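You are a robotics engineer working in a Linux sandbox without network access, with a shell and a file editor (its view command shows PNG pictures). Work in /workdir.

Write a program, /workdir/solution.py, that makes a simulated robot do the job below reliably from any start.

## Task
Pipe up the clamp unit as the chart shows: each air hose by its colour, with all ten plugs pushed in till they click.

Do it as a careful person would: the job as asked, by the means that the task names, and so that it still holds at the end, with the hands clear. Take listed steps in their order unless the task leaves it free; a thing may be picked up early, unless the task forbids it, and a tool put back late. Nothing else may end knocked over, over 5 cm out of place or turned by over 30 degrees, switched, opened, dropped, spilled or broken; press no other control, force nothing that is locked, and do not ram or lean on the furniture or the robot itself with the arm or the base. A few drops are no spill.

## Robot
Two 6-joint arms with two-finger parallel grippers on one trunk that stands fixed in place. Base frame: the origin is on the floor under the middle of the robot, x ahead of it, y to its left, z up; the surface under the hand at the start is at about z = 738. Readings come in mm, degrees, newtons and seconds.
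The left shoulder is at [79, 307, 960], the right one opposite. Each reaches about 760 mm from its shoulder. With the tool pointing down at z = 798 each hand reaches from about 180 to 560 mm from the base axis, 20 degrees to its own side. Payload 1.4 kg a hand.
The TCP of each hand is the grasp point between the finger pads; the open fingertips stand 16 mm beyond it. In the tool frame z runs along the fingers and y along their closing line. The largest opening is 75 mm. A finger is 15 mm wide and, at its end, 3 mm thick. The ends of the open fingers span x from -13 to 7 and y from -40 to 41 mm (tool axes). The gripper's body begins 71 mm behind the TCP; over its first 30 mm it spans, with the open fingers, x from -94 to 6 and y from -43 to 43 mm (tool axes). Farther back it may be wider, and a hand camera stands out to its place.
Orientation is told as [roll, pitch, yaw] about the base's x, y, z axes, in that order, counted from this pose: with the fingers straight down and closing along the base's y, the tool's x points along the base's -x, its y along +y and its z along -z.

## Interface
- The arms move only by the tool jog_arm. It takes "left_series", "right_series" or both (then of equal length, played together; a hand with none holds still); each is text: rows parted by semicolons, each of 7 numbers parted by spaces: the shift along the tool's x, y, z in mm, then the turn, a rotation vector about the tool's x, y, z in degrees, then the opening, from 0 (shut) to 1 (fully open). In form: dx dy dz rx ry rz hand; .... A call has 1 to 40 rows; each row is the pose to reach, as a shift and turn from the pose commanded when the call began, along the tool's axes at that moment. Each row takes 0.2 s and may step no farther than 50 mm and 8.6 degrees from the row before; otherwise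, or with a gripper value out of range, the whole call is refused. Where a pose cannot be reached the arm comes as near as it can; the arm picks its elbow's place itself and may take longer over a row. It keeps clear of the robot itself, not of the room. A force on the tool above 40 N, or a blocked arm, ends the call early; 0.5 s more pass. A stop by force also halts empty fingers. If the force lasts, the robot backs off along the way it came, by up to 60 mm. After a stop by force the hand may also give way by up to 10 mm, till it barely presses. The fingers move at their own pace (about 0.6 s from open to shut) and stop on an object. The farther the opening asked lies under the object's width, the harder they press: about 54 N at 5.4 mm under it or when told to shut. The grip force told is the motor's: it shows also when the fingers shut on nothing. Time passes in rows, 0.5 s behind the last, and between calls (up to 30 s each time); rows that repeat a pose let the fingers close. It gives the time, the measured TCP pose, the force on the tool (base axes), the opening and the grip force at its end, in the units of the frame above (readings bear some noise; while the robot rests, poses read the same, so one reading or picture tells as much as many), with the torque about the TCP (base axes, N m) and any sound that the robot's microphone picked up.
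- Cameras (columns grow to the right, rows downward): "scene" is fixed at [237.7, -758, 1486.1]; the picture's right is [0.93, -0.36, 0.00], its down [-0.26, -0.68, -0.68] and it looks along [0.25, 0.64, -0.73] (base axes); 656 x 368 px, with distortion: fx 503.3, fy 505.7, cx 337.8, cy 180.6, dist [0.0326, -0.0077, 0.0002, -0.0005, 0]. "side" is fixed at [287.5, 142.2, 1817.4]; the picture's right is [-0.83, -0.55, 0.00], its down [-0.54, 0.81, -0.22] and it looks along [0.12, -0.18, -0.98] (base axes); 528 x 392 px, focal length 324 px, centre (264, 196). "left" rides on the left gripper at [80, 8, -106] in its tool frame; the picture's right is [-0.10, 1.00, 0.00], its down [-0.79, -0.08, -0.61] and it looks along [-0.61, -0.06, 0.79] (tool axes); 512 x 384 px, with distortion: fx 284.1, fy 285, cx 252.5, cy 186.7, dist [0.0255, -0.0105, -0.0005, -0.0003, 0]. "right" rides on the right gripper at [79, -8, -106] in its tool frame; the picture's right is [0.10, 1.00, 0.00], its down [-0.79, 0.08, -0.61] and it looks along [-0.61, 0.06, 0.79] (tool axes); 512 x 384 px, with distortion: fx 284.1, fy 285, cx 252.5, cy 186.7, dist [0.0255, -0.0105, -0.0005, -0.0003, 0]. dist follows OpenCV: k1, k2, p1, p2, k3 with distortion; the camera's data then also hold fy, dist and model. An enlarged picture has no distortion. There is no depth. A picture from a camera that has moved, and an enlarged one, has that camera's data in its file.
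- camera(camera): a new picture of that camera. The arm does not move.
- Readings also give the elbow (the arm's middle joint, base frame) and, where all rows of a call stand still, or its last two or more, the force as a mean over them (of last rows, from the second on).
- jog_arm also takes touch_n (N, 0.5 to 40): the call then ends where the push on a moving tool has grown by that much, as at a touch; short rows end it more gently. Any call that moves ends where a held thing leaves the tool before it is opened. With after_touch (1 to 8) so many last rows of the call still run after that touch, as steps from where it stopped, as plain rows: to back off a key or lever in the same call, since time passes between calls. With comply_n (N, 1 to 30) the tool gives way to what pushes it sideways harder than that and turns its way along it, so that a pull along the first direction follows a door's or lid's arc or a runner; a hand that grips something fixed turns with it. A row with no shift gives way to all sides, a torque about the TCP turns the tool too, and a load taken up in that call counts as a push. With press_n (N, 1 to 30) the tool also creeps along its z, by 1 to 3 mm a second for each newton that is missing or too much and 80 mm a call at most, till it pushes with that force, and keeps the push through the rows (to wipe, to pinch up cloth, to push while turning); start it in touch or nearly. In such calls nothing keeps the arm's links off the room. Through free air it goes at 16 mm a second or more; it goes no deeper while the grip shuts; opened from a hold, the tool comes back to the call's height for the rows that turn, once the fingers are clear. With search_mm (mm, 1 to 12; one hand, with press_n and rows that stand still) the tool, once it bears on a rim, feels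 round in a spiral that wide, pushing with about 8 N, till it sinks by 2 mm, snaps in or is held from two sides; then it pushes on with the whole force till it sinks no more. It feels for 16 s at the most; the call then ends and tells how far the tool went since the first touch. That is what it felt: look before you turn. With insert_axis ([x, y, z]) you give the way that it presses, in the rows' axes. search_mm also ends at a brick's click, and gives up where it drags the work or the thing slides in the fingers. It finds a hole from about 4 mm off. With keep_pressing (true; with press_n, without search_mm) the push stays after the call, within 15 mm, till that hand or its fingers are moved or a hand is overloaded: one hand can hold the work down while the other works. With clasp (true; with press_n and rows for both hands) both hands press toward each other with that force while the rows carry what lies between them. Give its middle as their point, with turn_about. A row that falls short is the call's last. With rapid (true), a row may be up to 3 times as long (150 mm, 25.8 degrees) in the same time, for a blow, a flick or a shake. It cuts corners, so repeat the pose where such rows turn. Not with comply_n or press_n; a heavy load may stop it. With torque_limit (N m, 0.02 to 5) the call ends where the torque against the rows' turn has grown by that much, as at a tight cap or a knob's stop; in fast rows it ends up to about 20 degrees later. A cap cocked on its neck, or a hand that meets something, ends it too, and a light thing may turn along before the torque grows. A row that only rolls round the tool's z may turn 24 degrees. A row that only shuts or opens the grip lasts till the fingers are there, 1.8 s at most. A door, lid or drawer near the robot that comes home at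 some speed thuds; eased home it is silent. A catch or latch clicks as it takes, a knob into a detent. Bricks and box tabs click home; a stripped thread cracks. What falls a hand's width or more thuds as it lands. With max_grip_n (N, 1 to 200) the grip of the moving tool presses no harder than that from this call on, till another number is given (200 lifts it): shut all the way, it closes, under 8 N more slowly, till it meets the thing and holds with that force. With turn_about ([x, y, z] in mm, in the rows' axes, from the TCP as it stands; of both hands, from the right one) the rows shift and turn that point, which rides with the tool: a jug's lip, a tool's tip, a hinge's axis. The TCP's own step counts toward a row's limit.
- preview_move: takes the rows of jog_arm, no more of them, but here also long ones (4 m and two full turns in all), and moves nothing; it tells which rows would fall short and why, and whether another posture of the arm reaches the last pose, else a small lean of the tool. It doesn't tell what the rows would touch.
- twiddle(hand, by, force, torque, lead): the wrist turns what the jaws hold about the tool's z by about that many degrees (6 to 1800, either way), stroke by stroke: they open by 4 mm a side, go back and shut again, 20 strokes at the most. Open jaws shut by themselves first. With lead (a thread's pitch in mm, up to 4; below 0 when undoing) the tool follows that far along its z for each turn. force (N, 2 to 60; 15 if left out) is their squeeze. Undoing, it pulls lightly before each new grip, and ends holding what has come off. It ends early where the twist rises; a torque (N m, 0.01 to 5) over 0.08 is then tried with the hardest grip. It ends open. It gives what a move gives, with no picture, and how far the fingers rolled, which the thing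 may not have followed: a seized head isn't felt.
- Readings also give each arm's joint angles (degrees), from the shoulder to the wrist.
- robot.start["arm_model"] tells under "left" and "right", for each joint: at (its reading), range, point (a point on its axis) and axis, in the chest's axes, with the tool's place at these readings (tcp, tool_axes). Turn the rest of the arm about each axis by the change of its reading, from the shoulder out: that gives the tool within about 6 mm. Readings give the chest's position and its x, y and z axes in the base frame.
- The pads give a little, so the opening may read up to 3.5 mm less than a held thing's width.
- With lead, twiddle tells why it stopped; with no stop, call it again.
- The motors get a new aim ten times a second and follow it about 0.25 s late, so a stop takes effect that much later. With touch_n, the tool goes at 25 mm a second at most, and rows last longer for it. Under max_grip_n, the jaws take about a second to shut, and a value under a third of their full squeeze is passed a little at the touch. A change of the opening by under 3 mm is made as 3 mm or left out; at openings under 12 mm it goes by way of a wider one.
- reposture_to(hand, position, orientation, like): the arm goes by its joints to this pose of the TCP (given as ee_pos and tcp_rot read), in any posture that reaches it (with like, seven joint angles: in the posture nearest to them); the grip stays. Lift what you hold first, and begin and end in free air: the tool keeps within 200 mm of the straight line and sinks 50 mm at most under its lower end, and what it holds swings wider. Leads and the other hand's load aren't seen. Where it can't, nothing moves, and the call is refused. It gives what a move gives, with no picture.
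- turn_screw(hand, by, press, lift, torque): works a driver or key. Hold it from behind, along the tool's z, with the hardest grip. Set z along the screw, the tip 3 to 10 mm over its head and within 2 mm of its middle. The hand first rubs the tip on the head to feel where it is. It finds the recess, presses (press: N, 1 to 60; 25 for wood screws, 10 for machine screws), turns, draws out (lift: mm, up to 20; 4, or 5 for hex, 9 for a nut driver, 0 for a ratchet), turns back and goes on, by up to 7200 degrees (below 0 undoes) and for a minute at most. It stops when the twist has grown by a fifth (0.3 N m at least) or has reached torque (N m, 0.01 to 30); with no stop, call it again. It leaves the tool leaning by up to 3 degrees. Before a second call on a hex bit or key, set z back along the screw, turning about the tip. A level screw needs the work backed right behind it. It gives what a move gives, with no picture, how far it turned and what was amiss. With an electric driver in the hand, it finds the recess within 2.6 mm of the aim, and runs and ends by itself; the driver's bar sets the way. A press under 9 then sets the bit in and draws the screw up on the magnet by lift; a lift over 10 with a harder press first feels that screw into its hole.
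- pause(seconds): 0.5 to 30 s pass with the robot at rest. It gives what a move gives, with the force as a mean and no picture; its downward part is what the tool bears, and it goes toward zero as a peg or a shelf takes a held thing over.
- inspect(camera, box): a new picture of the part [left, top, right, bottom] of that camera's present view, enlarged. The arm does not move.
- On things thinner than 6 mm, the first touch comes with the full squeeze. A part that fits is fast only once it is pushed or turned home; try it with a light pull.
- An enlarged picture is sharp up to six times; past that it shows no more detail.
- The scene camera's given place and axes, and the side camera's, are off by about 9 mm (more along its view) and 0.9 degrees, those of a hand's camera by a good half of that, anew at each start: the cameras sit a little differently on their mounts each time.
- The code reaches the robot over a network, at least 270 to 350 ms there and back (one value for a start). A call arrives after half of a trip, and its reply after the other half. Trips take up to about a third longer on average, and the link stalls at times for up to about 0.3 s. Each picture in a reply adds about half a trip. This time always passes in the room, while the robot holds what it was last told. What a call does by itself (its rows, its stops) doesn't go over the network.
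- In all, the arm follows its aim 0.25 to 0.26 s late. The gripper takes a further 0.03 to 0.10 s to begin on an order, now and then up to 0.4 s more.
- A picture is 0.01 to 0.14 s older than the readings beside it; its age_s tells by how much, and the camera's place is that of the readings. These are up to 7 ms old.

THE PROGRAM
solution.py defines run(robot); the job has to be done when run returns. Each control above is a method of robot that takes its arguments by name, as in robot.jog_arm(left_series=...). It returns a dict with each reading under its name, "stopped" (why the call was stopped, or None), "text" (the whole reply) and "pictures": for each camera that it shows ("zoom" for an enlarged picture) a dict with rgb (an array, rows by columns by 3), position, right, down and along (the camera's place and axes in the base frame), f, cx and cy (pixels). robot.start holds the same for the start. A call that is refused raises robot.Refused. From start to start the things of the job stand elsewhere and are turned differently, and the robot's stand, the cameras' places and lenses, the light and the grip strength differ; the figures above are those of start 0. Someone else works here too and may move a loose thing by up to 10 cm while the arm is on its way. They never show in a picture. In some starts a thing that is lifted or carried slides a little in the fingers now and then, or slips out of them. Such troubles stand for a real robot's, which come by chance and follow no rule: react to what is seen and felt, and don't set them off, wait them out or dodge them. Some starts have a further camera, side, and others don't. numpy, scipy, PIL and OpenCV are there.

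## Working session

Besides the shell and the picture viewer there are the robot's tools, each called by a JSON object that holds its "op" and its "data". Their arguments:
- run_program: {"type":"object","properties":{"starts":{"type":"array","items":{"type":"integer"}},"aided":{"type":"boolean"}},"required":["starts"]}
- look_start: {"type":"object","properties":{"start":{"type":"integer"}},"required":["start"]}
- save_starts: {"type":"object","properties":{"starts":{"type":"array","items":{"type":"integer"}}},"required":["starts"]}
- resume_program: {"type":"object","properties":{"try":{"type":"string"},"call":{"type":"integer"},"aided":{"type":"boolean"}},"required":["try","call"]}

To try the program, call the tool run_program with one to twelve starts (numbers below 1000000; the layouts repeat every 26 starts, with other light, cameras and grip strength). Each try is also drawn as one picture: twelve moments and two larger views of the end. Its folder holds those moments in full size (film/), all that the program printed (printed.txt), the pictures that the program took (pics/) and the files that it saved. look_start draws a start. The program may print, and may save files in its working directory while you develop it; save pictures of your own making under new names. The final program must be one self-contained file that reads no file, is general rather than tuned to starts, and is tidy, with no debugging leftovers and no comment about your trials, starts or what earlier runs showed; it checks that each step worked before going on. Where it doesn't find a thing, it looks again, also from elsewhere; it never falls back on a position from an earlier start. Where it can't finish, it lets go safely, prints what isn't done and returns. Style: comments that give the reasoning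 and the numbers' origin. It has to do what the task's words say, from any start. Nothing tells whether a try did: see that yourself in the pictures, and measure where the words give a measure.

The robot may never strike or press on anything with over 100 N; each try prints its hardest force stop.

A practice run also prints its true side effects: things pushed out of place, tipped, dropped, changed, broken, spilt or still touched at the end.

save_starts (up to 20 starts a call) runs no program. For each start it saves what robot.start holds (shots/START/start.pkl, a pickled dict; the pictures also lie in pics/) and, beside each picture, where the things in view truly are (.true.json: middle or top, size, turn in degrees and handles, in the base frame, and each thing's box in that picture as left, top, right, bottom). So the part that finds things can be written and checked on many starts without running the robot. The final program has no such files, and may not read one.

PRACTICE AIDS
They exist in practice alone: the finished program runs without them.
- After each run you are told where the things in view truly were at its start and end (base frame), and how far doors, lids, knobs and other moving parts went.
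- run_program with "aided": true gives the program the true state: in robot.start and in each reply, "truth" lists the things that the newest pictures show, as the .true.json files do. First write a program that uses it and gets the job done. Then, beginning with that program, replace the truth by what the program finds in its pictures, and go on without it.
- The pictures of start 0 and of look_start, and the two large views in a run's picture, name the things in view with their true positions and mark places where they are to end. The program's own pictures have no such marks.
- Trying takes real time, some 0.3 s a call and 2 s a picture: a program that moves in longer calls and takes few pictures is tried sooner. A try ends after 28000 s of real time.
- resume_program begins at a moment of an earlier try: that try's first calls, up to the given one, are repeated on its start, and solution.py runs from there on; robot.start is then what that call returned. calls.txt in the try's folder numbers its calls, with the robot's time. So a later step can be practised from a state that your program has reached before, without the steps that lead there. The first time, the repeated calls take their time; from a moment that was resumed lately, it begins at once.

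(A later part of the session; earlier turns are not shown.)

```bash
cd /workdir; cat src/a_head.py src/g_plan.py
```

```text
"""Pipe up the clamp unit: five air hoses, ten push-in plugs.

Each arm first calibrates its joints and its hand camera against the labels and
port holes of the unit. All further work is done in the unit's own frame. A plug
is taken from the side, so that the hand camera sees its nipple in profile; it is
measured in the fingers, set into its port by eye and pushed until it snaps in.

Lengths are in mm, angles in degrees and forces in N, unless a comment says otherwise.
"""
import collections
import contextlib
import copy
import functools
import itertools

import cv2
import numpy as np
from scipy.linalg import block_diag
from scipy.optimize import least_squares
from scipy.spatial.transform import Rotation

# ---------------------------------------------------------------------------
# The unit. Its frame has the origin on the table under port P, x away from the
# robot, y to the left and z up. The sizes were measured by photogrammetry.
# ---------------------------------------------------------------------------
PORTS = {"1": (0, 92), "2": (0, 46), "P": (0, 0), "3": (0, -46), "4": (0, -92),
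         "CLAMP A": (75, 235), "CLAMP B": (75, 135), "OUT": (87, 35),
         "FEED A": (75, -135), "FEED B": (75, -235)}
PORT_TOP, BLOCK_TOP, PLATE_TOP = 38.3, 25.1, 4.1
UNIT_EDGE = 135.0               # the x beyond which a plug is well clear of the unit
KNOB = (82, -36, 35.6)

# What the chart says, the port of the back row first.
CHART = {"black": ("OUT", "P"), "red": ("CLAMP B", "2"), "blue": ("CLAMP A", "1"),
         "yellow": ("FEED A", "3"), "green": ("FEED B", "4")}

# White labels: centre, then half the size along x and y.
LABELS = ([((-27, y, BLOCK_TOP), (8.5, 8)) for y in (92, 46, 0, -46, -92)]
          + [((52.5, y, BLOCK_TOP), (8.5, 8)) for y in (235, 135, -135, -235)]
          + [((64.5, 35, BLOCK_TOP), (8.5, 15))]
          + [((17, y, PLATE_TOP), (10, 35)) for y in (195, -195)])
HOLE_RADIUS = 4.3
MARKS = np.array([centre for centre, _ in LABELS] + [(*place, PORT_TOP) for place in PORTS.values()])

UP = np.array([0.0, 0.0, 1.0])


def port_top(name):
    return np.array([*PORTS[name], PORT_TOP])


def span(port, other):
    return np.linalg.norm(port_top(port) - port_top(other))


def other_port(colour, port):
    return CHART[colour][port == CHART[colour][0]]


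# ---------------------------------------------------------------------------
# Small geometry. Everything takes stacks of vectors or matrices as well.
# ---------------------------------------------------------------------------
def norm(v):
    return np.linalg.norm(v, axis=-1)


def unit(v):
    v = np.asarray(v, float)
    return v / np.maximum(norm(v), 1e-9)[..., None]


def apply(R, v):
    return np.einsum("...ij,...j->...i", R, v)


def turn(vector):
    """Rotation matrix of a rotation vector in degrees."""
    vector = np.asarray(vector, float)
    flat = Rotation.from_rotvec(vector.reshape(-1, 3), degrees=True).as_matrix()
    return flat.reshape(vector.shape + (3,))


def turn_vector(R):
    return Rotation.from_matrix(R).as_rotvec(degrees=True)


def about(axis, angle):
    """Rotation matrix about the coordinate axis 0, 1 or 2; the angle is in radians."""
    c, s = np.cos(angle), np.sin(angle)
    i, j = (axis + 1) % 3, (axis + 2) % 3
    R = np.zeros(np.shape(angle) + (3, 3))
    R[..., axis, axis] = 1
    R[..., i, i], R[..., i, j], R[..., j, i], R[..., j, j] = c, -s, s, c
    return R


def angle_between(a, b):
    return np.degrees(np.arccos(np.clip(np.sum(unit(a) * unit(b), -1), -1, 1)))


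def bearing(directions, reference):
    """The angle from the reference to each direction as seen from above, between -180 and 180."""
    return np.degrees(np.arctan2(np.cross(reference, directions)[..., 2], (reference * directions)[..., :2].sum(-1)))


def grid(*axes):
    """All combinations of the given values, one flat array for each axis."""
    return [a.ravel().astype(float) for a in np.meshgrid(*axes, indexing="ij")]


# ---------------------------------------------------------------------------
# Ways to take a plug and to set it into a port.
# ---------------------------------------------------------------------------
SLANTS = (50, 52, 55, 58, 62)   # between fingers and plug; at 58 the camera sees the plug square on
SKEWS = (0, 14, -14, 28, -28)   # with more, the hexagon would wedge between the pads by its corners
OPENING = 32.0                  # 7 mm to spare on each side of a plug
IMPOSSIBLE = 900.0              # a cost
GRIP_POINT = np.array([-3.0, 0, 11.5])              # where a plug's axis passes between the pads
FINGER_CORNERS = np.array([[-6, 0, 16.3], [7, 0, 16.3]])
GRIP_HEIGHT = 2.5               # on the plug; it keeps the fingertips 3.5 mm off the port when the plug is home
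SPAN = 332.0                    # from plug to plug of a lying hose

# Slants and grip heights that serve to shift a hose, though not to set its plug in. A plug holds
# the first bit of its hose off the table, and a slanting hand sees the plug from farther along.
HOSE_PINCHES = ((90, 35), (105, 35), (75, 35), (120, 35), (60, 47), (52, 58))
PLUG_PINCHES = ((90, 4), (105, 4), (75, 4), (64, 4))
BACK_PINCHES = ((-90, 4), (-108, 4), (-72, 4))      # with the hose on the camera's side


def ideal_hold(colour, slant, height=GRIP_HEIGHT):
    """A plug in the tool frame: across the fingers' ends, its nipple on the camera's side."""
    angle = np.radians(slant)
    axis = np.array([-np.sin(angle), 0, -np.cos(angle)])
    return Plug(colour, GRIP_POINT - height * axis, frame_round(axis, -UP))


def tool_for(held, p, axis, towards):
    """The tool pose that puts the held plug at p with this axis, the hand lying in the given direction."""
    R = frame_round(axis, towards) @ frame_round(held.axis, -UP).T
    return p - R @ held.p, R


def heading(degrees):
    return apply(about(2, np.radians(degrees)), [1.0, 0, 0])


SIDES = heading(np.arange(0, 360, 2.0))


def from_above(axes, roll):
    """Directions square to these axes, rolled about them out of the highest."""
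    return apply(turn(np.c_[roll] * axes), frame_round(axes, UP)[..., 0])


def way_out(R):
    """The direction in which open fingers leave a plug: back and up, but not sideways."""
    return unit(UP - R[..., 2, 1:2] * R[..., 1] - R[..., 2])


def lies_flat(plug):
    """Whether the plug lies on the table. An outstretched arm reads heights up to 9 mm off, but tilts well."""
    return abs(plug.axis[2]) < 0.15 and plug.p[2] < FLAT_RADIUS + (10 if abs(plug.axis[2]) < 0.03 else 3)


def grip_height(hold):
    return (GRIP_POINT - hold.p) @ hold.axis


def skew_cost(skew, axes):
    """Fingers that come askew turn the plug as they shut; a raised one then slips by up to 8 degrees of slant."""
    return (skew / 6) ** 2 + 2 * abs(skew) * (axes[..., 2] > 0.2)


def berth(hold):
    """How far round the plug the hand has to keep from the way that a begun hose takes to its other port.

    Nearer, the hose bends into the slot between the fingers and is drawn taut over the hand's body.
    Their back edges have a slant of 47 degrees; each degree more lets the hose clear them by three more."""
    return np.interp(angle_between(hold.axis, -UP), (50, 62), (88, 58))


def winding(obstacles, hold, now, then):
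    """A cost for going from one pose to another, each given by the plug's place and axis and the hand's side.

    A hand that crosses the way of a begun hose winds it round itself. Nor can it go round by the side
    that faces away from the shoulder: the wrist does not roll so far."""
    if not obstacles.anchor:                        # half a turn makes a hose that is begun afresh lean the other way
        return 80 * (now[1][..., 2] > 0.9) * (1 + np.sum(now[2] * then[2], -1))
    anchor = port_top(obstacles.anchor)
    middle = hold.axis[0] * (anchor - obstacles.arm.model.shoulder())
    hand, later = (bearing(apply(turn(unit(np.cross(axes, UP)) * angle_between(axes, UP)[..., None]), sides), middle)
                   for _, axes, sides in (now, then))
    swing = bearing(anchor - then[0], anchor - now[0])                  # near half a turn it might go either way round
    first = (hand - bearing(anchor - now[0], middle)) % 360
    at_first, short = (berth(hold) - np.minimum(angle, 360 - angle) for angle in (first, first + later - hand - swing))
    return (1.5 * np.maximum(0, short) ** 2 + np.maximum(0, short + 25) ** 2 / 25
            + (np.maximum(0, abs(swing) - 110) ** 2 + np.maximum(0, at_first) ** 2 * (now[0][..., 2] > 45)) / 10)


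def onward(obstacles, hold, costs, port, places, axes, sides):
    """The cost of going on from each of these grasps. With a port to go to, costs holds one for each of the SIDES."""
    if port is None:
        return costs
    now = [each[..., None, :] for each in (places, axes, sides)]
    return (costs + winding(obstacles, hold, now, (port_top(port), UP, SIDES))).min(-1)


class Reach:
    """The open hand set round each of many plugs, or round one from many sides. A skew adds to the arm's reach."""

    def __init__(self, obstacles, hold, places, axes, sides, skew):
        radius = CORNER_RADIUS if grip_height(hold) < NECK else HOSE_RADIUS
        self.opening = OPENING + 1.5 * (radius - CORNER_RADIUS) + 0.4 * abs(skew)
        R = tool_for(hold, places, apply(turn(skew * sides), axes), sides)[1]
        spots = places + grip_height(hold) * axes
        p = spots - R @ GRIP_POINT
        # A hand that leans sideways meets the table with its lower finger. That finger then
        # comes up to 4 mm nearer to the plug; beyond this the hand has to stop short.
        corners = np.vstack([FINGER_CORNERS + [0, side * (self.opening / 2 + 2.5), 0] for side in (-1, 1)])
        sunk, lean = np.maximum(0, 0.7 - p[:, 2] - (R[:, 2] @ corners.T).min(1)), R[:, 2, 1]
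        aside = np.clip(sunk * lean / (lean ** 2 + 0.01), -4, 4)
        short = (sunk - aside * lean) / np.maximum(sides[:, 2], 0.1)
        p += aside[:, None] * R[..., 1] + short[:, None] * sides
        p[short > 3.5] = np.nan
        self.spots, self.grounded = apply(np.swapaxes(R, 1, 2), spots - p), sunk > 0
        self.q, self.above = (obstacles.arm.model.joints(p + back * way_out(R), R) for back in (0, 40))
        self.cost = obstacles.unease(self.q, self.opening) + skew_cost(skew, axes) + aside ** 2 / 2 + 10 * short ** 2
        good = self.cost < IMPOSSIBLE
        between = np.array([(x, y, z) for x, z in ((4, 14), (-5, 14), (-16, 6), (-30, -6))
                            for y in np.linspace(-0.5, 0.5, 8) * self.opening])
        gap = ball_distance(p[good, None] + between @ np.swapaxes(R[good], 1, 2), obstacles.strangers).min(1)
        self.cost[good] += 0.5 * obstacles.unease(self.above[good], self.opening) + 30 * np.clip(2 - gap, 0, 6)
        self.cost[~good] = np.inf


class Grasp:
    """The best way for one arm to take a loose plug, in one of the given holds, each with its own cost."""

    def __init__(self, obstacles, plug, holds, port=None, near=None):
        self.arm, self.plug, self.holds, self.port, self.cost = obstacles.arm, plug, holds, port, np.inf
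        self.colour, self.place = plug.colour, np.r_[plug.p[:2], FLAT_RADIUS] if lies_flat(plug) else plug.p
        self.axis = axis = unit(plug.axis * [1, 1, 0]) if lies_flat(plug) else plug.axis
        roll = np.arange(0, 360, 5.0)
        sides = heading(roll) @ frame_round(axis, plug.R[:, 0]).T
        side_costs = (obstacles.bad_luck(self.place, sides) + 10 * (1 - sides[:, 2])
                      + 3 * np.sin(np.radians(6 * roll)) ** 2)          # the pads meet flats or corners squarely
        holds = [(hold, side_costs + onward(obstacles, hold, costs, port, self.place, axis, sides))
                 for hold, costs in holds]
        for skew, (hold, costs) in itertools.product(SKEWS, holds):
            if costs.min() + skew_cost(skew, axis) > min(self.cost, IMPOSSIBLE):
                continue
            reach = Reach(obstacles, hold, self.place, axis, sides, skew)
            cost = reach.cost + costs
            if port_of(plug) in CHART[plug.colour]:                     # it may have to be pulled out of its latch
                cost += pulling(self.arm, reach.q, hold)
            if near is not None:
                cost += 0.3 * np.nan_to_num(abs(reach.q - near).max(1))
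            k = cost.argmin()
            if cost[k] < self.cost:
                self.cost, self.side, self.hold, self.opening = cost[k], sides[k], hold, reach.opening
                self.q, self.above = reach.q[k], reach.above[k]
                self.spot, self.grounded = reach.spots[k], reach.grounded[k]


def lanes(obstacles):
    """Places and axes for a plug whose hose is laid down afresh, with a cost for lying near other things."""
    if obstacles.anchor:
        foot, outward = port_top(obstacles.anchor) * [1, 1, 0], heading(np.arange(-75, 76, 5.0))
        places, axes = foot + LANDING * outward + LANDED_HEIGHT * UP, unit(UP - outward)
        line = np.concatenate([np.linspace(places + TIP * axes, places - TIP * axes, 4, axis=1),
                               np.linspace(30 * outward, 130 * outward, 20, axis=1) + foot + 152 * UP], 1)
        keep = (abs(places[:, 1]) < 330) & (places[:, 0] > UNIT_EDGE)
    else:
        x, y, angle, end = grid(range(140, 320, 12), range(-310, 430, 24), range(-30, 31, 10), (-90, 90))
        places, axes = np.c_[x, y, np.full(len(x), FLAT_RADIUS)], heading(angle + end)
        line = np.linspace(places + TIP * axes, places + (SPAN - TIP) * axes, 26, axis=1)
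        keep = np.all(abs((places + SPAN * axes)[:, :2] - [228, 55]) < [92, 366], 1)    # between unit and chart
    costs = (np.clip(22 - ball_distance(line[keep], obstacles.strangers), 0, 22) ** 2).sum(1) / 40
    return places[keep], axes[keep], costs


def rolls_for(axes, most):
    """How far the hand may be rolled about plugs with these axes. A raised one can be held from the side."""
    most = 120 if axes[0, 2] > 0.1 else most
    return np.linspace(-most, most, 2 * int(np.ceil(most / 15)) + 1)


def ease_of_taking(obstacles, holds, port, places, axes, costs):
    """Adds to each lane's cost that of taking the plug from there. Lanes that cannot be among the best are left out."""
    lane, roll = grid(range(len(costs)), rolls_for(axes, 10))
    totals, lane = np.full(len(costs), np.inf), lane.astype(int)
    places, axes = places[lane], axes[lane]
    sides = from_above(axes, roll)
    holds = holds if obstacles.anchor else holds[3:]            # a flatter hand would all but touch the table
    hold, later = min(((hold, onward(obstacles, hold, each, port, places, axes, sides)) for hold, each in holds),
                      key=lambda option: np.minimum(option[1], IMPOSSIBLE).mean())
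    costs = costs[lane] + later + obstacles.bad_luck(places, sides)
    for skew in SKEWS:
        rows = costs + skew_cost(skew, axes[0]) < np.minimum(totals[lane], min(totals.min() + 60, IMPOSSIBLE))
        if rows.any():
            reach = Reach(obstacles, hold, places[rows], axes[rows], sides[rows], skew)
            # The plug will lie some 10 mm off, so the elbow should keep some reach in store.
            stretch = np.maximum(0, 55 - np.nan_to_num(reach.q[:, 2])) ** 2 / 20
            np.minimum.at(totals, lane[rows], costs[rows] + reach.cost + stretch)
    return totals


def laying(obstacles, grasp, hold, places, axes, costs):
    """Cost and posture of the best way to lay a plug, which this grasp has taken, at one of these places."""
    options = []
    for roll in rolls_for(axes, 42):
        sides = from_above(axes, roll)
        q = obstacles.arm.model.joints(*tool_for(hold, places + (4 + min(abs(roll), 40) / 8) * UP, axes, sides))
        cost = (costs + obstacles.without_own().unease(q, OPENING) / 2 + obstacles.bad_luck(places, sides)
                + winding(obstacles, hold, (grasp.place, grasp.axis, grasp.side), (places, axes, sides))
                + min(abs(roll), 40) / 5 + np.nan_to_num(abs(q - grasp.q)[:, 5]) / 20)
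        options.append((cost.min(), q[cost.argmin()]))
    return min(options, key=lambda option: option[0])


def pinching(obstacles, plug, pinches):
    """The best of these pinches for taking a hose at this plug."""
    holds = [(ideal_hold(plug.colour, slant, height), abs(abs(slant) - 90) / 3 + max(0, height - 35))
             for slant, height in pinches]
    return Grasp(obstacles, plug, holds)


class Shift:
    """The best way for one arm to take a hose at this plug by one of the pinches, and to lay it in one of the lanes."""

    def __init__(self, obstacles, plug, pinches, targets):
        self.arm, self.colour, self.targets = obstacles.arm, plug.colour, targets
        self.grasp = pinching(obstacles, plug, pinches)
        self.cost = self.grasp.cost
        if self.cost < IMPOSSIBLE:
            self.cost += laying(obstacles, self.grasp, self.grasp.hold, *targets)[0]


def drawing_strokes(curve, other_curves):
    """Costs and ways for fingertips that are set down behind a lying hose and draw it nearer."""
    for behind, k, share in itertools.product((20, 14, 8), range(2, len(curve) - 2, 3), (1, 0.55)):
        across = unit(np.cross(UP, curve[k + 2] - curve[k - 2]))
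        way = unit(-np.sign(across[0]) * across - [1, 0, 0])
        start = curve[k] * [1, 1, 0] - behind * way
        length = share * min((start[0] - 165) / -way[0], 220)           # nearer, the ports would be in the hand's way
        if length < behind + 24 or curve[k, 2] > 25:
            continue
        steps = np.arange(0, length, 4)
        met = steps[ball_distance(start + np.outer(steps, way), as_balls(other_curves, 0)) < 12]
        if len(met) and met[0] > behind + 54:                           # stop short of the next hose if that helps
            length, met = met[0] - 25, []
        stroke = start + np.outer(np.linspace(0, length, 8), way)
        # Set down close behind the hose, slanting fingers may ride over it.
        cost = (20 - behind) ** 2 + (k - len(curve) // 2) ** 2 / 8 + 150 * (len(met) > 0) + 1500 / length
        yield cost, np.vstack([start + 35 * UP + 10 * way, stroke, stroke[-1] + 45 * UP])


def sweeping_strokes(port, ends, places, costs):
    """Costs and ways for fingers that push a begun hose round its port, till its free end is at one of these places.

    180 mm from the port the hose is at the height of the fingers, whose tips pass over lying plugs. An end that is not
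    seen will have swung far round, to either side; if it hangs over the table's edge, its arch is narrower."""
    foot, radius = port_top(port) * [1, 1, 0], 180 if ends else 135
    for now in [bearing(end.p - foot, heading(0)) for end in ends] or (-105, 105):
        for goal, cost in zip(bearing(places - foot, heading(0)), costs):
            stroke = foot + radius * heading(np.linspace(now + 25 * np.sign(now - goal), goal, 12)) + 30 * UP
            if abs(goal - now) > 20:
                yield cost + abs(goal - now) / 2, np.vstack([stroke[0] + 70 * UP, stroke, stroke[-1] + 130 * UP])


class Rake:
    """The best of these strokes for one arm, which moves a hose that it cannot take by pushing it with shut fingers."""

    def __init__(self, obstacles, colour, strokes):
        self.arm, self.colour, self.cost = obstacles.arm, colour, np.inf
        for cost, places in sorted(strokes, key=lambda stroke: stroke[0]):
            q = self.postures(obstacles, places) if cost < self.cost else None
            room = 0 if q is None else obstacles.gaps(q, 0.0)[2].min()
            if room < 15:                                               # the camera would hook into an arch
                continue
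            start, way = places[1], unit(places[2] - places[1])
            cost += obstacles.unease(q, 0.0).mean() / 2 + max(0, 40 - room) ** 2 / 5 + obstacles.bad_luck(start, way)
            if cost < self.cost:
                self.cost, self.place, self.side, self.q = cost, start, way, q

    def postures(self, obstacles, places):
        """For each place of the fingertips the steepest hand that reaches it, its flat side towards the robot."""
        model = self.arm.model
        out = unit((places - model.shoulder()) * [1, 1, 0])[:, None]
        pitch = np.radians(np.arange(0, 64, 0.25))[:, None]             # any flatter, its body would touch the table
        options = []
        for flip in (1, -1):
            R = frame_round(np.sin(pitch) * out - np.cos(pitch) * UP, flip * np.cross(UP, out))
            q = model.joints(places[:, None] + 4.4 * UP - 13 * R[..., 2], R)
            merit = np.where(in_range(q, 4), np.minimum(q[..., 2], 45) - 10 * pitch[:, 0], -np.inf)
            if np.isfinite(merit.max(1)).all():
                options.append(q[np.arange(len(q)), merit.argmax(1)])
        return min(options, key=lambda q: obstacles.unease(q, 0.0).sum(), default=None)


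class Restart:
    """Giving up a begun hose whose free end is not to be had: its plug will be pulled out and set in afresh."""

    def __init__(self, colour, cost):
        self.colour, self.cost = colour, cost


def push_lead(arm, q, point, force):
    """How far the command has to lead the joints for this point of the tool to push with this force."""
    return levers(arm.sign, q, point) @ (arm.model.axes @ force) / 1000 / STIFFNESS


def bear_down(arm, q, held, force, askance=0.0):
    """The lead that pushes the held plug down, and by the share askance away from the robot.

    The command then lies far beyond the hand, and the robot has to accept that pose, too: so its room is told."""
    lead = push_lead(arm, q, held.at(COLLAR), force * (askance * arm.model.axes[0] - UP))
    lead += arm.lead(np.clip(lead, -1, 1))
    return lead, np.min([self_clearance(arm, q + share * lead) for share in (0.4, 0.7, 1)], 0)


def overreach(arm, q, command):
    """Over 1 where the robot, after half a second, takes the arm for blocked: at 195 mm or 27 degrees of lead."""
    shift = forward(arm.sign, command)[0] - forward(arm.sign, q)[0]
    return np.maximum(norm(shift) / 195, abs(command - q).max(-1) / 27)


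def pulling(arm, q, held):
    """A cost for postures in which the robot would not let the arm pull this plug with 20 N."""
    q = np.nan_to_num(q)
    lead, room = bear_down(arm, q, held, -20)
    return np.minimum(300, 400 * np.maximum(0, overreach(arm, q, q + lead) - 1) + 10 * np.maximum(0, -room))


def setting(obstacles, held, port):
    """The cost of setting this plug into the port with the hand on each of the SIDES."""
    arm = obstacles.arm
    p, R = tool_for(held, seated_plug(held.colour, port).p, UP, SIDES)
    q = arm.model.joints(p, R)
    cost = obstacles.unease(q, OPENING) + 0.3 * obstacles.unease(arm.model.joints(p + 40 * UP, R), OPENING)
    valid = cost < IMPOSSIBLE
    q = q[valid]
    lead, room = bear_down(arm, q, held, 28)        # a plug takes up to 25 N
    cost[valid] += (100 * np.maximum(0, 6 - bear_down(arm, q, held, 28, 0.28)[1]) + 2 * np.maximum(0, 10 - room)
                    + 100 * np.maximum(0, overreach(arm, q, q + lead) - 1) ** 2)
    return np.where(cost < IMPOSSIBLE, cost + obstacles.bad_luck(port_top(port), SIDES), np.inf)


def hanging_end(axes):
    """From a held plug with this axis to the tip of the one that hangs from it, as a weighted elastic rod bends."""
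    return 110 * unit(axes * [1, 1, 0]) - (200 + 1.07 * angle_between(axes, UP))[..., None] * UP


def over_port(arm, held, port, side):
    return arm.model.joints(*tool_for(held, seated_plug(held.colour, port).p + 45 * UP, UP, side))


def leaning(obstacles, held, spot, outward, later):
    """A posture, not far from the later one, in which the hose leans outward and would hang down to about this spot."""
    rng = np.random.default_rng(0)
    # What is tried: the plug's tilt, the way that it leans, the hand's roll about it, and a miss of the spot.
    lowest, highest = (15, -360, -105, -300, -300, -300), (90, 360, 105, 300, 300, 300)
    trials = rng.uniform(lowest, highest, (30000, 6))
    trials[:, 3:] *= rng.uniform(0, 0.6, (len(trials), 1))
    for scatter in (12, 5, 0):
        tilt, way, roll, miss = *trials.T[:3], trials[:, 3:]
        axes = turn(tilt[:, None] * heading(way + 90)) @ UP
        q = obstacles.arm.model.joints(*tool_for(held, spot + miss - hanging_end(axes), axes, from_above(axes, roll)))
        cost = ((angle_between(heading(way), outward) / 12) ** 2 + norm(miss) / 2 + 0.3 * abs(q - later).max(1)
                + np.maximum(0, min(0, UNIT_EDGE - spot[0]) - miss[:, 0]) + np.maximum(0, 40 - tilt))
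        best = np.argsort(np.where(in_range(q, 5), cost, np.inf))[:1000]
        cost = np.nan_to_num(cost[best]) + obstacles.unease(q[best], OPENING)
        best = best[np.argsort(cost)[:20]]
        trials = np.clip(np.tile(trials[best], (200, 1)) + scatter * rng.normal(size=(4000, 6)), lowest, highest)
    return q[best[0]] if cost.min() < IMPOSSIBLE else later
```

```bash
cd /workdir; sed -n 1,480p src/h_job.py
```

```text
# ---------------------------------------------------------------------------
# The job.
# ---------------------------------------------------------------------------
# An arm waits folded up: over its own shoulder, swung outwards or swung inwards.
PARKINGS = np.array([[25, -50, 122, 80, 90, 0], [-80, -25, 112, 65, 90, 0], [25, -25, 112, 65, 90, 0]], float)
PATIENCE = 3600                                     # seconds: about three times what ten plugs need without a hitch
HANDING_OVER = 150                                  # the cost of passing a plug on by way of an empty port
LOOKOUTS = np.array([(190, -170, 10), (190, 170, 10), (190, 0, 10), (90, 330, 10), (90, -330, 10), (0, 0, 10)], float)


class Job:
    def __init__(self, robot):
        self.robot, self.sounds = robot, set()
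        self.arms = [Arm(robot, side, self.sounds) for side in ("left", "right")]
        self.fixed = [name for name in ("scene", "side") if name in robot.start["pictures"]]
        self.watchers = []                          # the fixed cameras, once posed in the unit's frame
        self.loose = {colour: [] for colour in CHART}
        self.curves = {}                            # of the hoses whose two ends are known
        self.burdens = {}                           # for each lying hose, those that lie on it
        self.seated = set()
        self.held = None                            # the plug in hand, in the tool frame
        self.mouth = None                           # where the hand's camera has the port that this plug is going to
        self.tries = collections.Counter()          # steps since a plug last went in, by kind and colour
        self.restarts = []                          # the ports at which hoses were begun in vain
        self.blanks = []                            # places at which the hand's camera has missed a plug of late
        self.setbacks = []                          # arm, place and side of what has gone wrong

    # ----- Moving about -----

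    def ends(self, colour):
        return [seated_plug(colour, port) for port in CHART[colour] if port in self.seated] + self.loose[colour]

    def anchor(self, colour):
        """A port in which this hose already sits, or None."""
        return next((port for port in CHART[colour] if port in self.seated), None)

    def obstacles(self, arm, target=None):
        """All that the arm should keep clear of, but for the plug that it is after or is setting in."""
        hard, arches, strangers, own = [], [], [], []
        for colour in CHART:
            ends, curve = self.ends(colour), self.curves.get(colour, np.zeros((0, 3)))
            soft = own if target is not None and target.colour == colour else strangers
            for plug in ends:
                if plug not in self.loose[colour]:  # next to a seated plug the hose hardly gives way
                    hard += [plug_balls(plug), as_balls(plug.at(HOSE_END + np.array([8, 18])), HOSE_RADIUS)]
                elif plug is not target:
                    soft.append(plug_balls(plug))
            if not self.anchor(colour):             # a lying hose sags between its plugs, or can be pressed down
                soft.append(as_balls(np.c_[curve[:, :2], np.maximum(curve[:, 2] - 5, HOSE_RADIUS)], HOSE_RADIUS))
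            elif soft is own:
                curve = curve if target in ends else hose_curve(ends[0], target)
                soft.append(as_balls(curve[norm(curve - target.p) > 60], HOSE_RADIUS))
            else:                                   # the top of an arch is known to about 15 mm only
                soft.append(np.c_[curve, np.interp(curve[:, 2], (70, 170), (HOSE_RADIUS + 1, 15))])
                arches += list(curve) if colour in self.finished() else []
        return Obstacles(arm, self.arms[arm is self.arms[0]], hard, arches, strangers, own,
                         target and self.anchor(target.colour), self.setbacks)

    def go(self, arm, q, load=None, extra_cost=None, pace=1.0):
        if load is None:
            arm.resync()                            # a stop, even of the other arm, may have reset the command
        path = self.obstacles(arm).path(arm.q, q, max(arm.opening, arm.width), load, extra_cost)
        if not arm.move(path, pace):
            raise Caught("the %s arm was stopped on its way" % arm.side)

    def withdraw(self, arm):
        """Feel a way out from among the arches, in steps too short to pull hard at one."""
        for _ in range(5):
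            obstacles, start = self.obstacles(arm), arm.pose()[0]
            hard, _, arches = obstacles.gaps(arm.q, arm.width)
            q, way = obstacles.step_out(arm.width) if hard < 3 or arches < 15 else (None, None)
            if q is None:
                return
            if not arm.move([q], 0.3) or arm.distance(q) > 20:
                self.setbacks.append((arm, start, way))

    def park(self, arm):
        """Fold the arm up where it hides least of the work from the fixed cameras."""
        x, y = grid(range(-30, 331, 40), range(-300, 301, 50))
        work = arm.model.origin + np.c_[x, y] @ arm.model.axes.T[:2]
        centres, radii = arm_balls(arm, PARKINGS, 0.0)
        hidden = 0.01 * np.arange(len(PARKINGS))
        for name in self.fixed:
            eye = self.robot.start["pictures"][name]["position"]
            hidden += (norm(np.cross((centres - eye)[:, None], unit(work - eye)[:, None])) < radii + 10).any(2).mean(1)
        if abs(arm.q - PARKINGS[hidden.argmin()]).max() > 5:
            self.withdraw(arm)
            self.go(arm, PARKINGS[hidden.argmin()])

    # ----- Finding the unit -----

    def glance(self):
        """Tell the arms roughly where the unit is, if a fixed camera can make it out."""
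        for name in self.fixed:
            whole = Camera(self.robot, name).photo()
            posed = find_unit(whole, Calibration.MIDDLE[2])
            if posed:
                for arm in self.arms:
                    arm.model.place_unit(whole, posed)
                return

    def search_unit(self, arm):
        """Look for the unit from high up: first where it is thought to be, then all over the table."""
        model = arm.model
        places = [np.array([30, -60 * arm.sign, BLOCK_TOP]), np.array([30, -170 * arm.sign, BLOCK_TOP])]
        places += [model.to_unit(model.MIDDLE + [x, -arm.sign * y, 0]) for y in (0, 250, -200) for x in (50, -70)]
        for place in places:
            q, sight = viewpoints(self.obstacles(arm), place, (340, 400, 460))
            if len(q) == 0:
                continue
            cost = angle_between(sight, -UP) + 0.2 * abs(q - arm.q).max(1) - 4 * count_marks(arm, q)
            with contextlib.suppress(Trouble):
                self.go(arm, q[cost.argmin()])
            view = arm.photo()
            in_base = view.moved(model.origin + model.axes @ view.p, model.axes @ view.R)
            posed = find_unit(in_base, model.MIDDLE[2])
            sighting = posed and sight_marks(posed, 4)
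            if sighting:
                for each in self.arms:
                    if not each.model.sightings:
                        each.model.place_unit(in_base, posed)
                model.add(arm.q, *sighting)
                return True
        return False

    def calibrate(self, arm):
        """View the unit from postures as unlike as can be, which tells the joints' errors apart."""
        if not self.search_unit(arm):
            return
        obstacles = self.obstacles(arm)
        places = np.array([(20, y, BLOCK_TOP) for y in (-100, 0, 100)])
        options = np.vstack([viewpoints(obstacles, place, (240, 310))[0] for place in places])
        options = options[(obstacles.gaps(options, 10.0)[0] > 50) & (count_marks(arm, options) >= 9)]
        chosen = [arm.q]
        for _ in range(min(8, len(options))):
            apart = norm((options[:, None] - chosen) * [1.5, 1.5, 1.5, 1, 1, 0.6]).min(1)
            chosen.append(options[apart.argmax()])
        del chosen[0]
        while chosen:
            with contextlib.suppress(Trouble):      # wherever the arm has got to, the view is of use
                self.go(arm, chosen.pop(int(np.argmin(abs(np.array(chosen) - arm.q).max(1)))))
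            sighting = sight_marks(arm.photo(), 20)
            if sighting:
                arm.model.add(arm.q, *sighting)

    def pose_watcher(self, name, model):
        """A fixed camera posed in the unit's frame: roughly by an arm's calibration, then on the marks in view."""
        camera, level = Camera(self.robot, name), model.LEAN.T @ model.axes
        camera.p, camera.R = (camera.p - model.origin) @ level, level.T @ camera.R
        view = camera.photo(MARKS, 150)
        sightings = filter(None, (sight_marks(guess, reach) for guess in line_up(view) for reach in (6, 12, 20)))
        view, marks, _ = max(sightings, key=lambda sighting: len(sighting[1]), default=(view, [], []))
        camera.p, camera.R, camera.marks_seen = view.p, view.R, len(marks)
        return camera

    def prepare(self):
        for arm in self.arms:
            arm.opening = 0                         # shut fingers hide least of the picture
            self.park(arm)
        self.glance()
        for arm in sorted(self.arms, key=lambda arm: arm.sign * arm.model.origin[1]):
            self.calibrate(arm)
            self.park(arm)
        self.workers = [arm for arm in self.arms if len(arm.model.sightings) >= 4]
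        if not self.workers:
            raise Trouble("the clamp unit is not found")
        watchers = [self.pose_watcher(name, self.workers[0].model) for name in self.fixed]
        self.watchers = sorted(watchers, key=lambda camera: -min(camera.marks_seen, 16))     # a free, steep view first

    # ----- Finding the plugs -----

    def missing(self, colours):
        return [colour for colour in colours if len(self.ends(colour)) < 2]

    def bend(self, colour):
        """Guess how the hose runs, if both its ends are known."""
        self.curves.pop(colour, None)
        if not self.missing([colour]):
            self.curves[colour] = hose_curve(*self.ends(colour))

    def note(self, plug):
        """Keep the best fits of this colour, one for each place."""
        if any(norm(plug.p - seated_plug(plug.colour, port).p) < 16 for port in self.seated):
            return
        kept = []
        for each in sorted(self.loose[plug.colour] + [plug], key=lambda each: -each.score):
            if all(norm(each.p - better.p) > 40 for better in kept):
                kept.append(each)
        self.loose[plug.colour] = kept[:2 - len(self.seated & set(CHART[plug.colour]))]

    def free_end(self, view, colour):
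        """The blob that is the free end of a begun hose, unless the hand has twice found nothing there."""
        end = self.anchor(colour) and spot_end(view, colour, self.anchor(colour))
        return end if end and sum(norm(end.p - place) < 12 for place in self.blanks) < 2 else None

    def measure(self, eye, plug, expected=True):
        """The plug as a new picture shows it. It has no score where the fit has merely hit on the hose's other plug."""
        view = eye.photo(plug.p, 80)
        found = measure(view, plug.colour, plug if expected else None) or Plug(plug.colour, plug.p, plug.R)
        for other in self.ends(plug.colour):
            if port_of(other) not in (None, port_of(plug)) and off_line(view, found, other) < 16:
                found.score *= found.score > 0.75 and norm(found.p - other.p) > 60
        # A free end is often seen end on, with its collar hidden. From afar its place then tells more of its lean.
        if found.score < 0.65 and view.p[2] > 220 and not port_of(found):
            end = self.free_end(view, plug.colour)
            if end and (found.score < end.score or off_line(view, end, found) > 10
                        or angle_between(end.axis, found.axis) > 25):
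                return end
        return found

    def scan(self, eye, colours, place, span):
        """Spot plugs round this place, and measure each in an enlarged picture of its own."""
        wide = eye.photo(place, span)
        for colour in colours:
            end = self.free_end(wide, colour)
            for rough in [end] if end else spot_plugs(wide, colour, 5)[:3]:
                known = [plug for plug in self.ends(colour) if plug.score > 0.72 or port_of(plug)]
                if rough.score < 0.5 or any(off_line(wide, rough, plug) < 14 for plug in known):
                    continue
                plug = self.measure(eye, rough, expected=rough is end)
                if plug.score > 0.52:
                    self.note(plug)

    def seen_open(self, port):
        return any(is_open(watcher.photo(port_top(port), 70), port) for watcher in self.watchers[:1])

    def confirm(self, plug):
        """The plug as the fixed cameras now see it. If they do not, it may just be hidden: then it is kept in doubt."""
        if port_of(plug):
            return Plug(plug.colour, plug.p, plug.R, 1.0 - self.seen_open(port_of(plug)))
        for watcher in self.watchers:
            found = self.measure(watcher, plug)
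            if found.score > 0.55:
                return plug if off_line(watcher, plug, found) < 5 and found.score < min(0.75, plug.score) else found
        return Plug(plug.colour, plug.p, plug.R, min(plug.score, 0.5))

    def distrust(self, plugs):
        """These plugs are forgotten, unless the fixed cameras see them again."""
        for plug in plugs:
            plug.score = 0

    def doubtful(self, colours):
        return [colour for colour in colours
                if self.missing([colour]) or any(plug.score < 0.6 for plug in self.loose[colour])]

    def survey(self, wanted):
        """Bring plugs and hoses up to date by the fixed cameras. The hands help to look for the wanted colours."""
        for colour in CHART:
            before, self.loose[colour] = self.loose[colour], []
            for plug in map(self.confirm, before):
                if plug.score > 0:                  # a mere guess has no score
                    self.note(plug)
        for place, watcher in itertools.product(LOOKOUTS[:5], self.watchers):
            if self.doubtful(CHART):
                self.scan(watcher, self.doubtful(CHART), place, 300)
        self.search(wanted)
        for colour in CHART:
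            self.bend(colour)
        lying = [colour for colour in CHART if len(self.loose[colour]) == 2 and not self.standing(colour)]
        self.burdens = {colour: [] for colour in CHART}
        if lying and self.watchers:
            view = self.watchers[0].photo(np.vstack([self.curves[colour] for colour in lying]), 100)
            self.curves.update({colour: trace_hose(view, colour, self.curves[colour]) for colour in lying})
            for lower, upper in itertools.permutations(lying, 2):
                if lies_under(view, lower, *((*self.loose[each], self.curves[each]) for each in (lower, upper))):
                    self.burdens[lower].append(upper)

    def search(self, colours):
        """Look for missing plugs with the hand cameras, from a new place each time."""
        used, known = [np.zeros(3)], [plug.at(150) * [1, 1, 0] for colour in self.missing(colours)
                                      for plug in self.ends(colour)]
        places = LOOKOUTS[np.argsort(norm(LOOKOUTS - [150, 0, 0] - known[0]))] if known else LOOKOUTS
        for place in [*places, *places[:3]]:
            if not self.missing(colours):
                break
            for arm in sorted(self.workers, key=lambda arm: norm(arm.model.shoulder() - place)):
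                self.park(self.arms[arm is self.arms[0]])
                q, sight = viewpoints(self.obstacles(arm), place, (300, 380))
                if len(q):
                    eyes = arm.model.camera(q)[0]
                    repeat = np.maximum(0, 200 - norm(eyes[:, None] - used).min(1))
                    k = (abs(angle_between(sight, -UP) - 30) + 0.2 * abs(q - arm.q).max(1) + 0.4 * repeat).argmin()
                    used.append(eyes[k])
                    arm.opening = 0
                    self.go(arm, q[k])
                    self.scan(arm, self.doubtful(colours), place, 330)
                    break
        for arm in self.arms:
            self.park(arm)

    # ----- Taking a plug -----

    def holds(self, colour, port):
        """The least cost of setting a plug into this port, and for each arm the holds, with their extra costs."""
        later = 0 if self.anchor(colour) else self.landings(colour, port)[0]
        holds, costs = [ideal_hold(colour, slant) for slant in SLANTS], []
        for arm in self.workers:
            obstacles = self.obstacles(arm, seated_plug(colour, port))
            # A hose is best begun by an arm that can set its free end down near the other port.
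            far = max(0, norm(port_top(CHART[colour][0]) - arm.model.shoulder()) - 520) * (not obstacles.anchor)
            costs.append([setting(obstacles, hold, port) + later + far / 3 + abs(slant - 56) / 2
                          for slant, hold in zip(SLANTS, holds)])
        least = min(np.min(costs), 2 * IMPOSSIBLE)
        return least, {arm: list(zip(holds, np.array(each) - least)) for arm, each in zip(self.workers, costs)}

    def finished(self):
        return frozenset(colour for colour in CHART if set(CHART[colour]) <= self.seated)

    def open_port(self, colour):
        """The port into which this hose is to go next."""
        anchor = self.anchor(colour)
        return other_port(colour, anchor) if anchor else self.best_beginning(colour, self.finished())[1]

    def standing(self, colour):
        """Plugs that stand in a port without counting as home. No other end of their hose may be lifted."""
        return [plug for plug in self.loose[colour] if port_of(plug)]

    def grasps(self, colour, port=None):
        port = port or self.open_port(colour)
        for arm, holds in self.holds(colour, port)[1].items():
            for plug in self.standing(colour) or self.loose[colour]:
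                yield Grasp(self.obstacles(arm, plug), plug, holds, port)

    def rests(self, colour):
        """Empty ports, with their costs, in which a begun hose's free end can wait unlatched for the other arm."""
        anchor, port = self.anchor(colour), self.open_port(colour)
        spares = [name for name in PORTS if name not in self.seated | {port} and 60 < span(name, anchor) < 170]
        for spare in sorted(spares, key=lambda name: span(name, port))[:2]:
            then = copy.copy(self)
            then.loose, then.curves = {**self.loose, colour: [seated_plug(colour, spare)]}, dict(self.curves)
            then.bend(colour)
            cost = self.holds(colour, spare)[0] + min(grasp.cost for grasp in then.grasps(colour))
            if cost < IMPOSSIBLE:
                yield spare, cost

    def handovers(self, colour):
        for spare, cost in self.rests(colour):
            for grasp in self.grasps(colour, spare):
                grasp.cost += cost
                yield grasp

    def lanes(self, colour, port):
        """The least cost of this port; places and axes for its plug; the costs of lying there and of going on."""
        least, holds = self.holds(colour, port)
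        surroundings = [self.obstacles(arm, seated_plug(colour, port)).without_own() for arm in self.workers]
        places, axes, crowded = lanes(surroundings[0])
        # A free end springs up to 20 degrees out of the direction in which it is laid.
        costs = [[ease_of_taking(each, holds[each.arm], port, places, axes @ turn(spring * UP), crowded)
                  for each in surroundings] for spring in ((0, 18, -18) if self.anchor(colour) else (0,))]
        costs = np.min(costs, 1).clip(0, IMPOSSIBLE).mean(0)
        if self.anchor(colour) and port in CHART[colour] and (costs - crowded).min() > HANDING_OVER:
            for spare, cost in self.rests(colour):
                costs = np.minimum(costs, self.lanes(colour, spare)[-1] + cost + HANDING_OVER)
        return least, places, axes, crowded, costs

    def once_begun(self, colour, port):
        """The job as it will stand with the first plug of this hose in this port."""
        then = copy.copy(self)
        then.seated, then.loose = self.seated | {port}, {**self.loose, colour: []}
        return then

    def once_done(self, colours):
        """The job with these hoses fitted and no others about."""
        then = copy.copy(self)
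        then.seated = {port for colour in colours for port in CHART[colour]}
        then.loose = {colour: [] for colour in CHART}
        then.curves = {colour: hose_curve(*then.ends(colour)) for colour in colours}
        return then

    def landings(self, colour, port):
        """For a hose begun from each of this port's SIDES: the cost of finishing it, and where to lay its free end."""
        least, places, _, crowded, costs = self.once_begun(colour, port).lanes(colour, other_port(colour, port))
        ways = unit((places - port_top(port)) * [1, 1, 0])
        detour = angle_between(ways, port_top(other_port(colour, port)) - port_top(port))
        # The end comes down some 10 degrees off the aim. From a bad lane it can be shifted, from beyond them hardly.
        shifted = crowded + 120 + (costs + 2 * angle_between(ways[:, None], ways)).min(1)
        costs = np.pad(np.minimum(costs, shifted), 6, constant_values=costs.min() + 400)
        costs = blur(costs, 2).ravel()[6:-6] + detour / 3
        # The hose runs between the fingers, which turn it at least 120 degrees away from the hand.
        costs = costs + np.maximum(0, 120 - angle_between(SIDES[:, None], ways)) ** 2 / 5
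        return least + costs.min(1), ways[costs.argmin(1)]

    def targets(self, colour, aside=False):
        """Places, axes and costs for laying down a held plug: so that the hose is easy to take, or else just aside."""
        _, places, axes, crowded, costs = self.lanes(colour, self.open_port(colour))
        costs = np.minimum(costs, crowded + places[:, 0] / 4 + (100 + costs / 4) * (not aside)) + 2 * crowded * aside
        best = np.argsort(costs)[:200]
        places, axes, costs = places[best], axes[best], costs[best]
        if self.anchor(colour):
            return places, axes, costs
        # Either end may be the one that is easy to take, but the end that is not held comes to lie less exactly.
        return np.r_[places, places + SPAN * axes], np.r_[axes, -axes], np.r_[costs, costs + 30]

    def shifts(self, colour, aside=False):
        """Ways to lay the hose down afresh. A begun hose curves away from its plug, so it is taken nearer to that."""
        targets = self.targets(colour, aside)
        pinches = HOSE_PINCHES[:3] + PLUG_PINCHES if self.anchor(colour) else HOSE_PINCHES + PLUG_PINCHES[:1]
        for family in (pinches, BACK_PINCHES):
            shifts = [Shift(self.obstacles(arm, plug), plug, family, targets)
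                      for arm in self.workers for plug in self.loose[colour]]
            yield from shifts
            if min(shift.cost for shift in shifts) < targets[2].min() + 50:
                break

    def rakes(self, colour):
        if self.anchor(colour):
            places, _, costs = self.targets(colour)
            strokes = list(sweeping_strokes(self.anchor(colour), self.loose[colour], places, costs))
        else:
            others = [self.curves[each] for each in CHART if each != colour and len(self.loose[each]) == 2]
            strokes = [] if self.missing([colour]) else list(drawing_strokes(self.curves[colour], others))
        for arm in self.workers:
            yield Rake(self.obstacles(arm, self.ends(colour)[0]).without_own(), colour, strokes)

    def fresh_starts(self, colour):
        anchor, then = self.anchor(colour), copy.copy(self)
        cost, port = self.best_beginning(colour, self.finished(), given_up=[anchor])
        then.seated, then.loose = self.seated - {anchor}, {**self.loose, colour: self.ends(colour)}
        yield Restart(colour, min(cost, 450) + min(grasp.cost for grasp in then.grasps(colour, port)))

    def options(self, colour):
        """Kinds of step that get on with this hose: for each a cost, and the steps, planned only if need be."""
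        def shifting(each):
            return (30 if self.anchor(each) else 60) + 120 * len(self.burdens[each]) + 60 * self.tries[Shift, each]

        if self.anchor(colour) and not self.standing(colour):
            yield 420 - 70 * (self.tries[Shift, colour] + self.tries[Grasp, colour]), self.fresh_starts(colour)
            yield HANDING_OVER + 10 * self.tries[Grasp, colour], self.handovers(colour)
            yield 280 + 150 * self.tries[Rake, colour], self.rakes(colour)
        if self.loose[colour]:
            yield 250 * len(self.burdens[colour]), self.grasps(colour)
        if self.loose[colour] and not self.standing(colour):
            yield shifting(colour), self.shifts(colour)
            if not self.anchor(colour):
                yield shifting(colour) + 90 + 60 * self.tries[Rake, colour], self.rakes(colour)
        for upper in self.burdens[colour]:
            yield shifting(upper) + 20, self.shifts(upper, aside=True)

    @functools.cache
    def beginning(self, colour, port, done):
        """The least cost of fitting this hose next after those that are done, beginning at this port."""
        return self.once_done(done).holds(colour, port)[0]

    @functools.cache
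    def picking(self, colour, port):
        """The least cost of taking a lying hose, wherever it is laid, with an arm that can begin it at this port."""
        return self.once_done(()).lanes(colour, port)[-1].min()

    def best_beginning(self, colour, done, given_up=()):
        """Its cost and port: the manifold's if possible, for from there the free end rests within easy reach."""
        back, front = CHART[colour]
        failures = collections.Counter([*self.restarts, *given_up])
        options = [(self.beginning(colour, front, done) + 150 * failures[front], front)]
        if options[0][0] > 200:
            cost = self.beginning(colour, back, done) + 150 * failures[back]
            options.append((cost + 100 + self.picking(colour, back), back))
        return min(options)

    @functools.cache
    def fetching(self, colour, done):
        """A cost for getting at this hose where it lies, past the arches of those that are done."""
        others = frozenset(CHART) - {colour}
        if len(self.loose[colour]) < 2 or done != others and self.fetching(colour, others) == 0:
            return 0
        then, cost = self.once_done(done), IMPOSSIBLE
        for pinches, arm, plug in itertools.product((HOSE_PINCHES, BACK_PINCHES), self.workers, self.loose[colour]):
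            cost = min(cost, pinching(then.obstacles(arm), plug, pinches).cost)
            if cost < 50:
                return 0
        rakes = [Rake(then.obstacles(arm), colour, drawing_strokes(self.curves[colour], [])) for arm in self.workers]
        return min(cost, 150 + min(rake.cost for rake in rakes))

    def crowding(self, colour, done):
        """The least cost of getting at all hoses and open ports, if this hose follows those that are done."""
        rest = [self.crowding(each, done | {colour}) for each in CHART if each not in done | {colour}]
        return self.best_beginning(colour, done)[0] + self.fetching(colour, done) / 2 + min(rest, default=0)

    def choose(self):
        """The cheapest next step. A begun hose is finished first; a new one should not wall in other ports."""
        done = self.finished()
```

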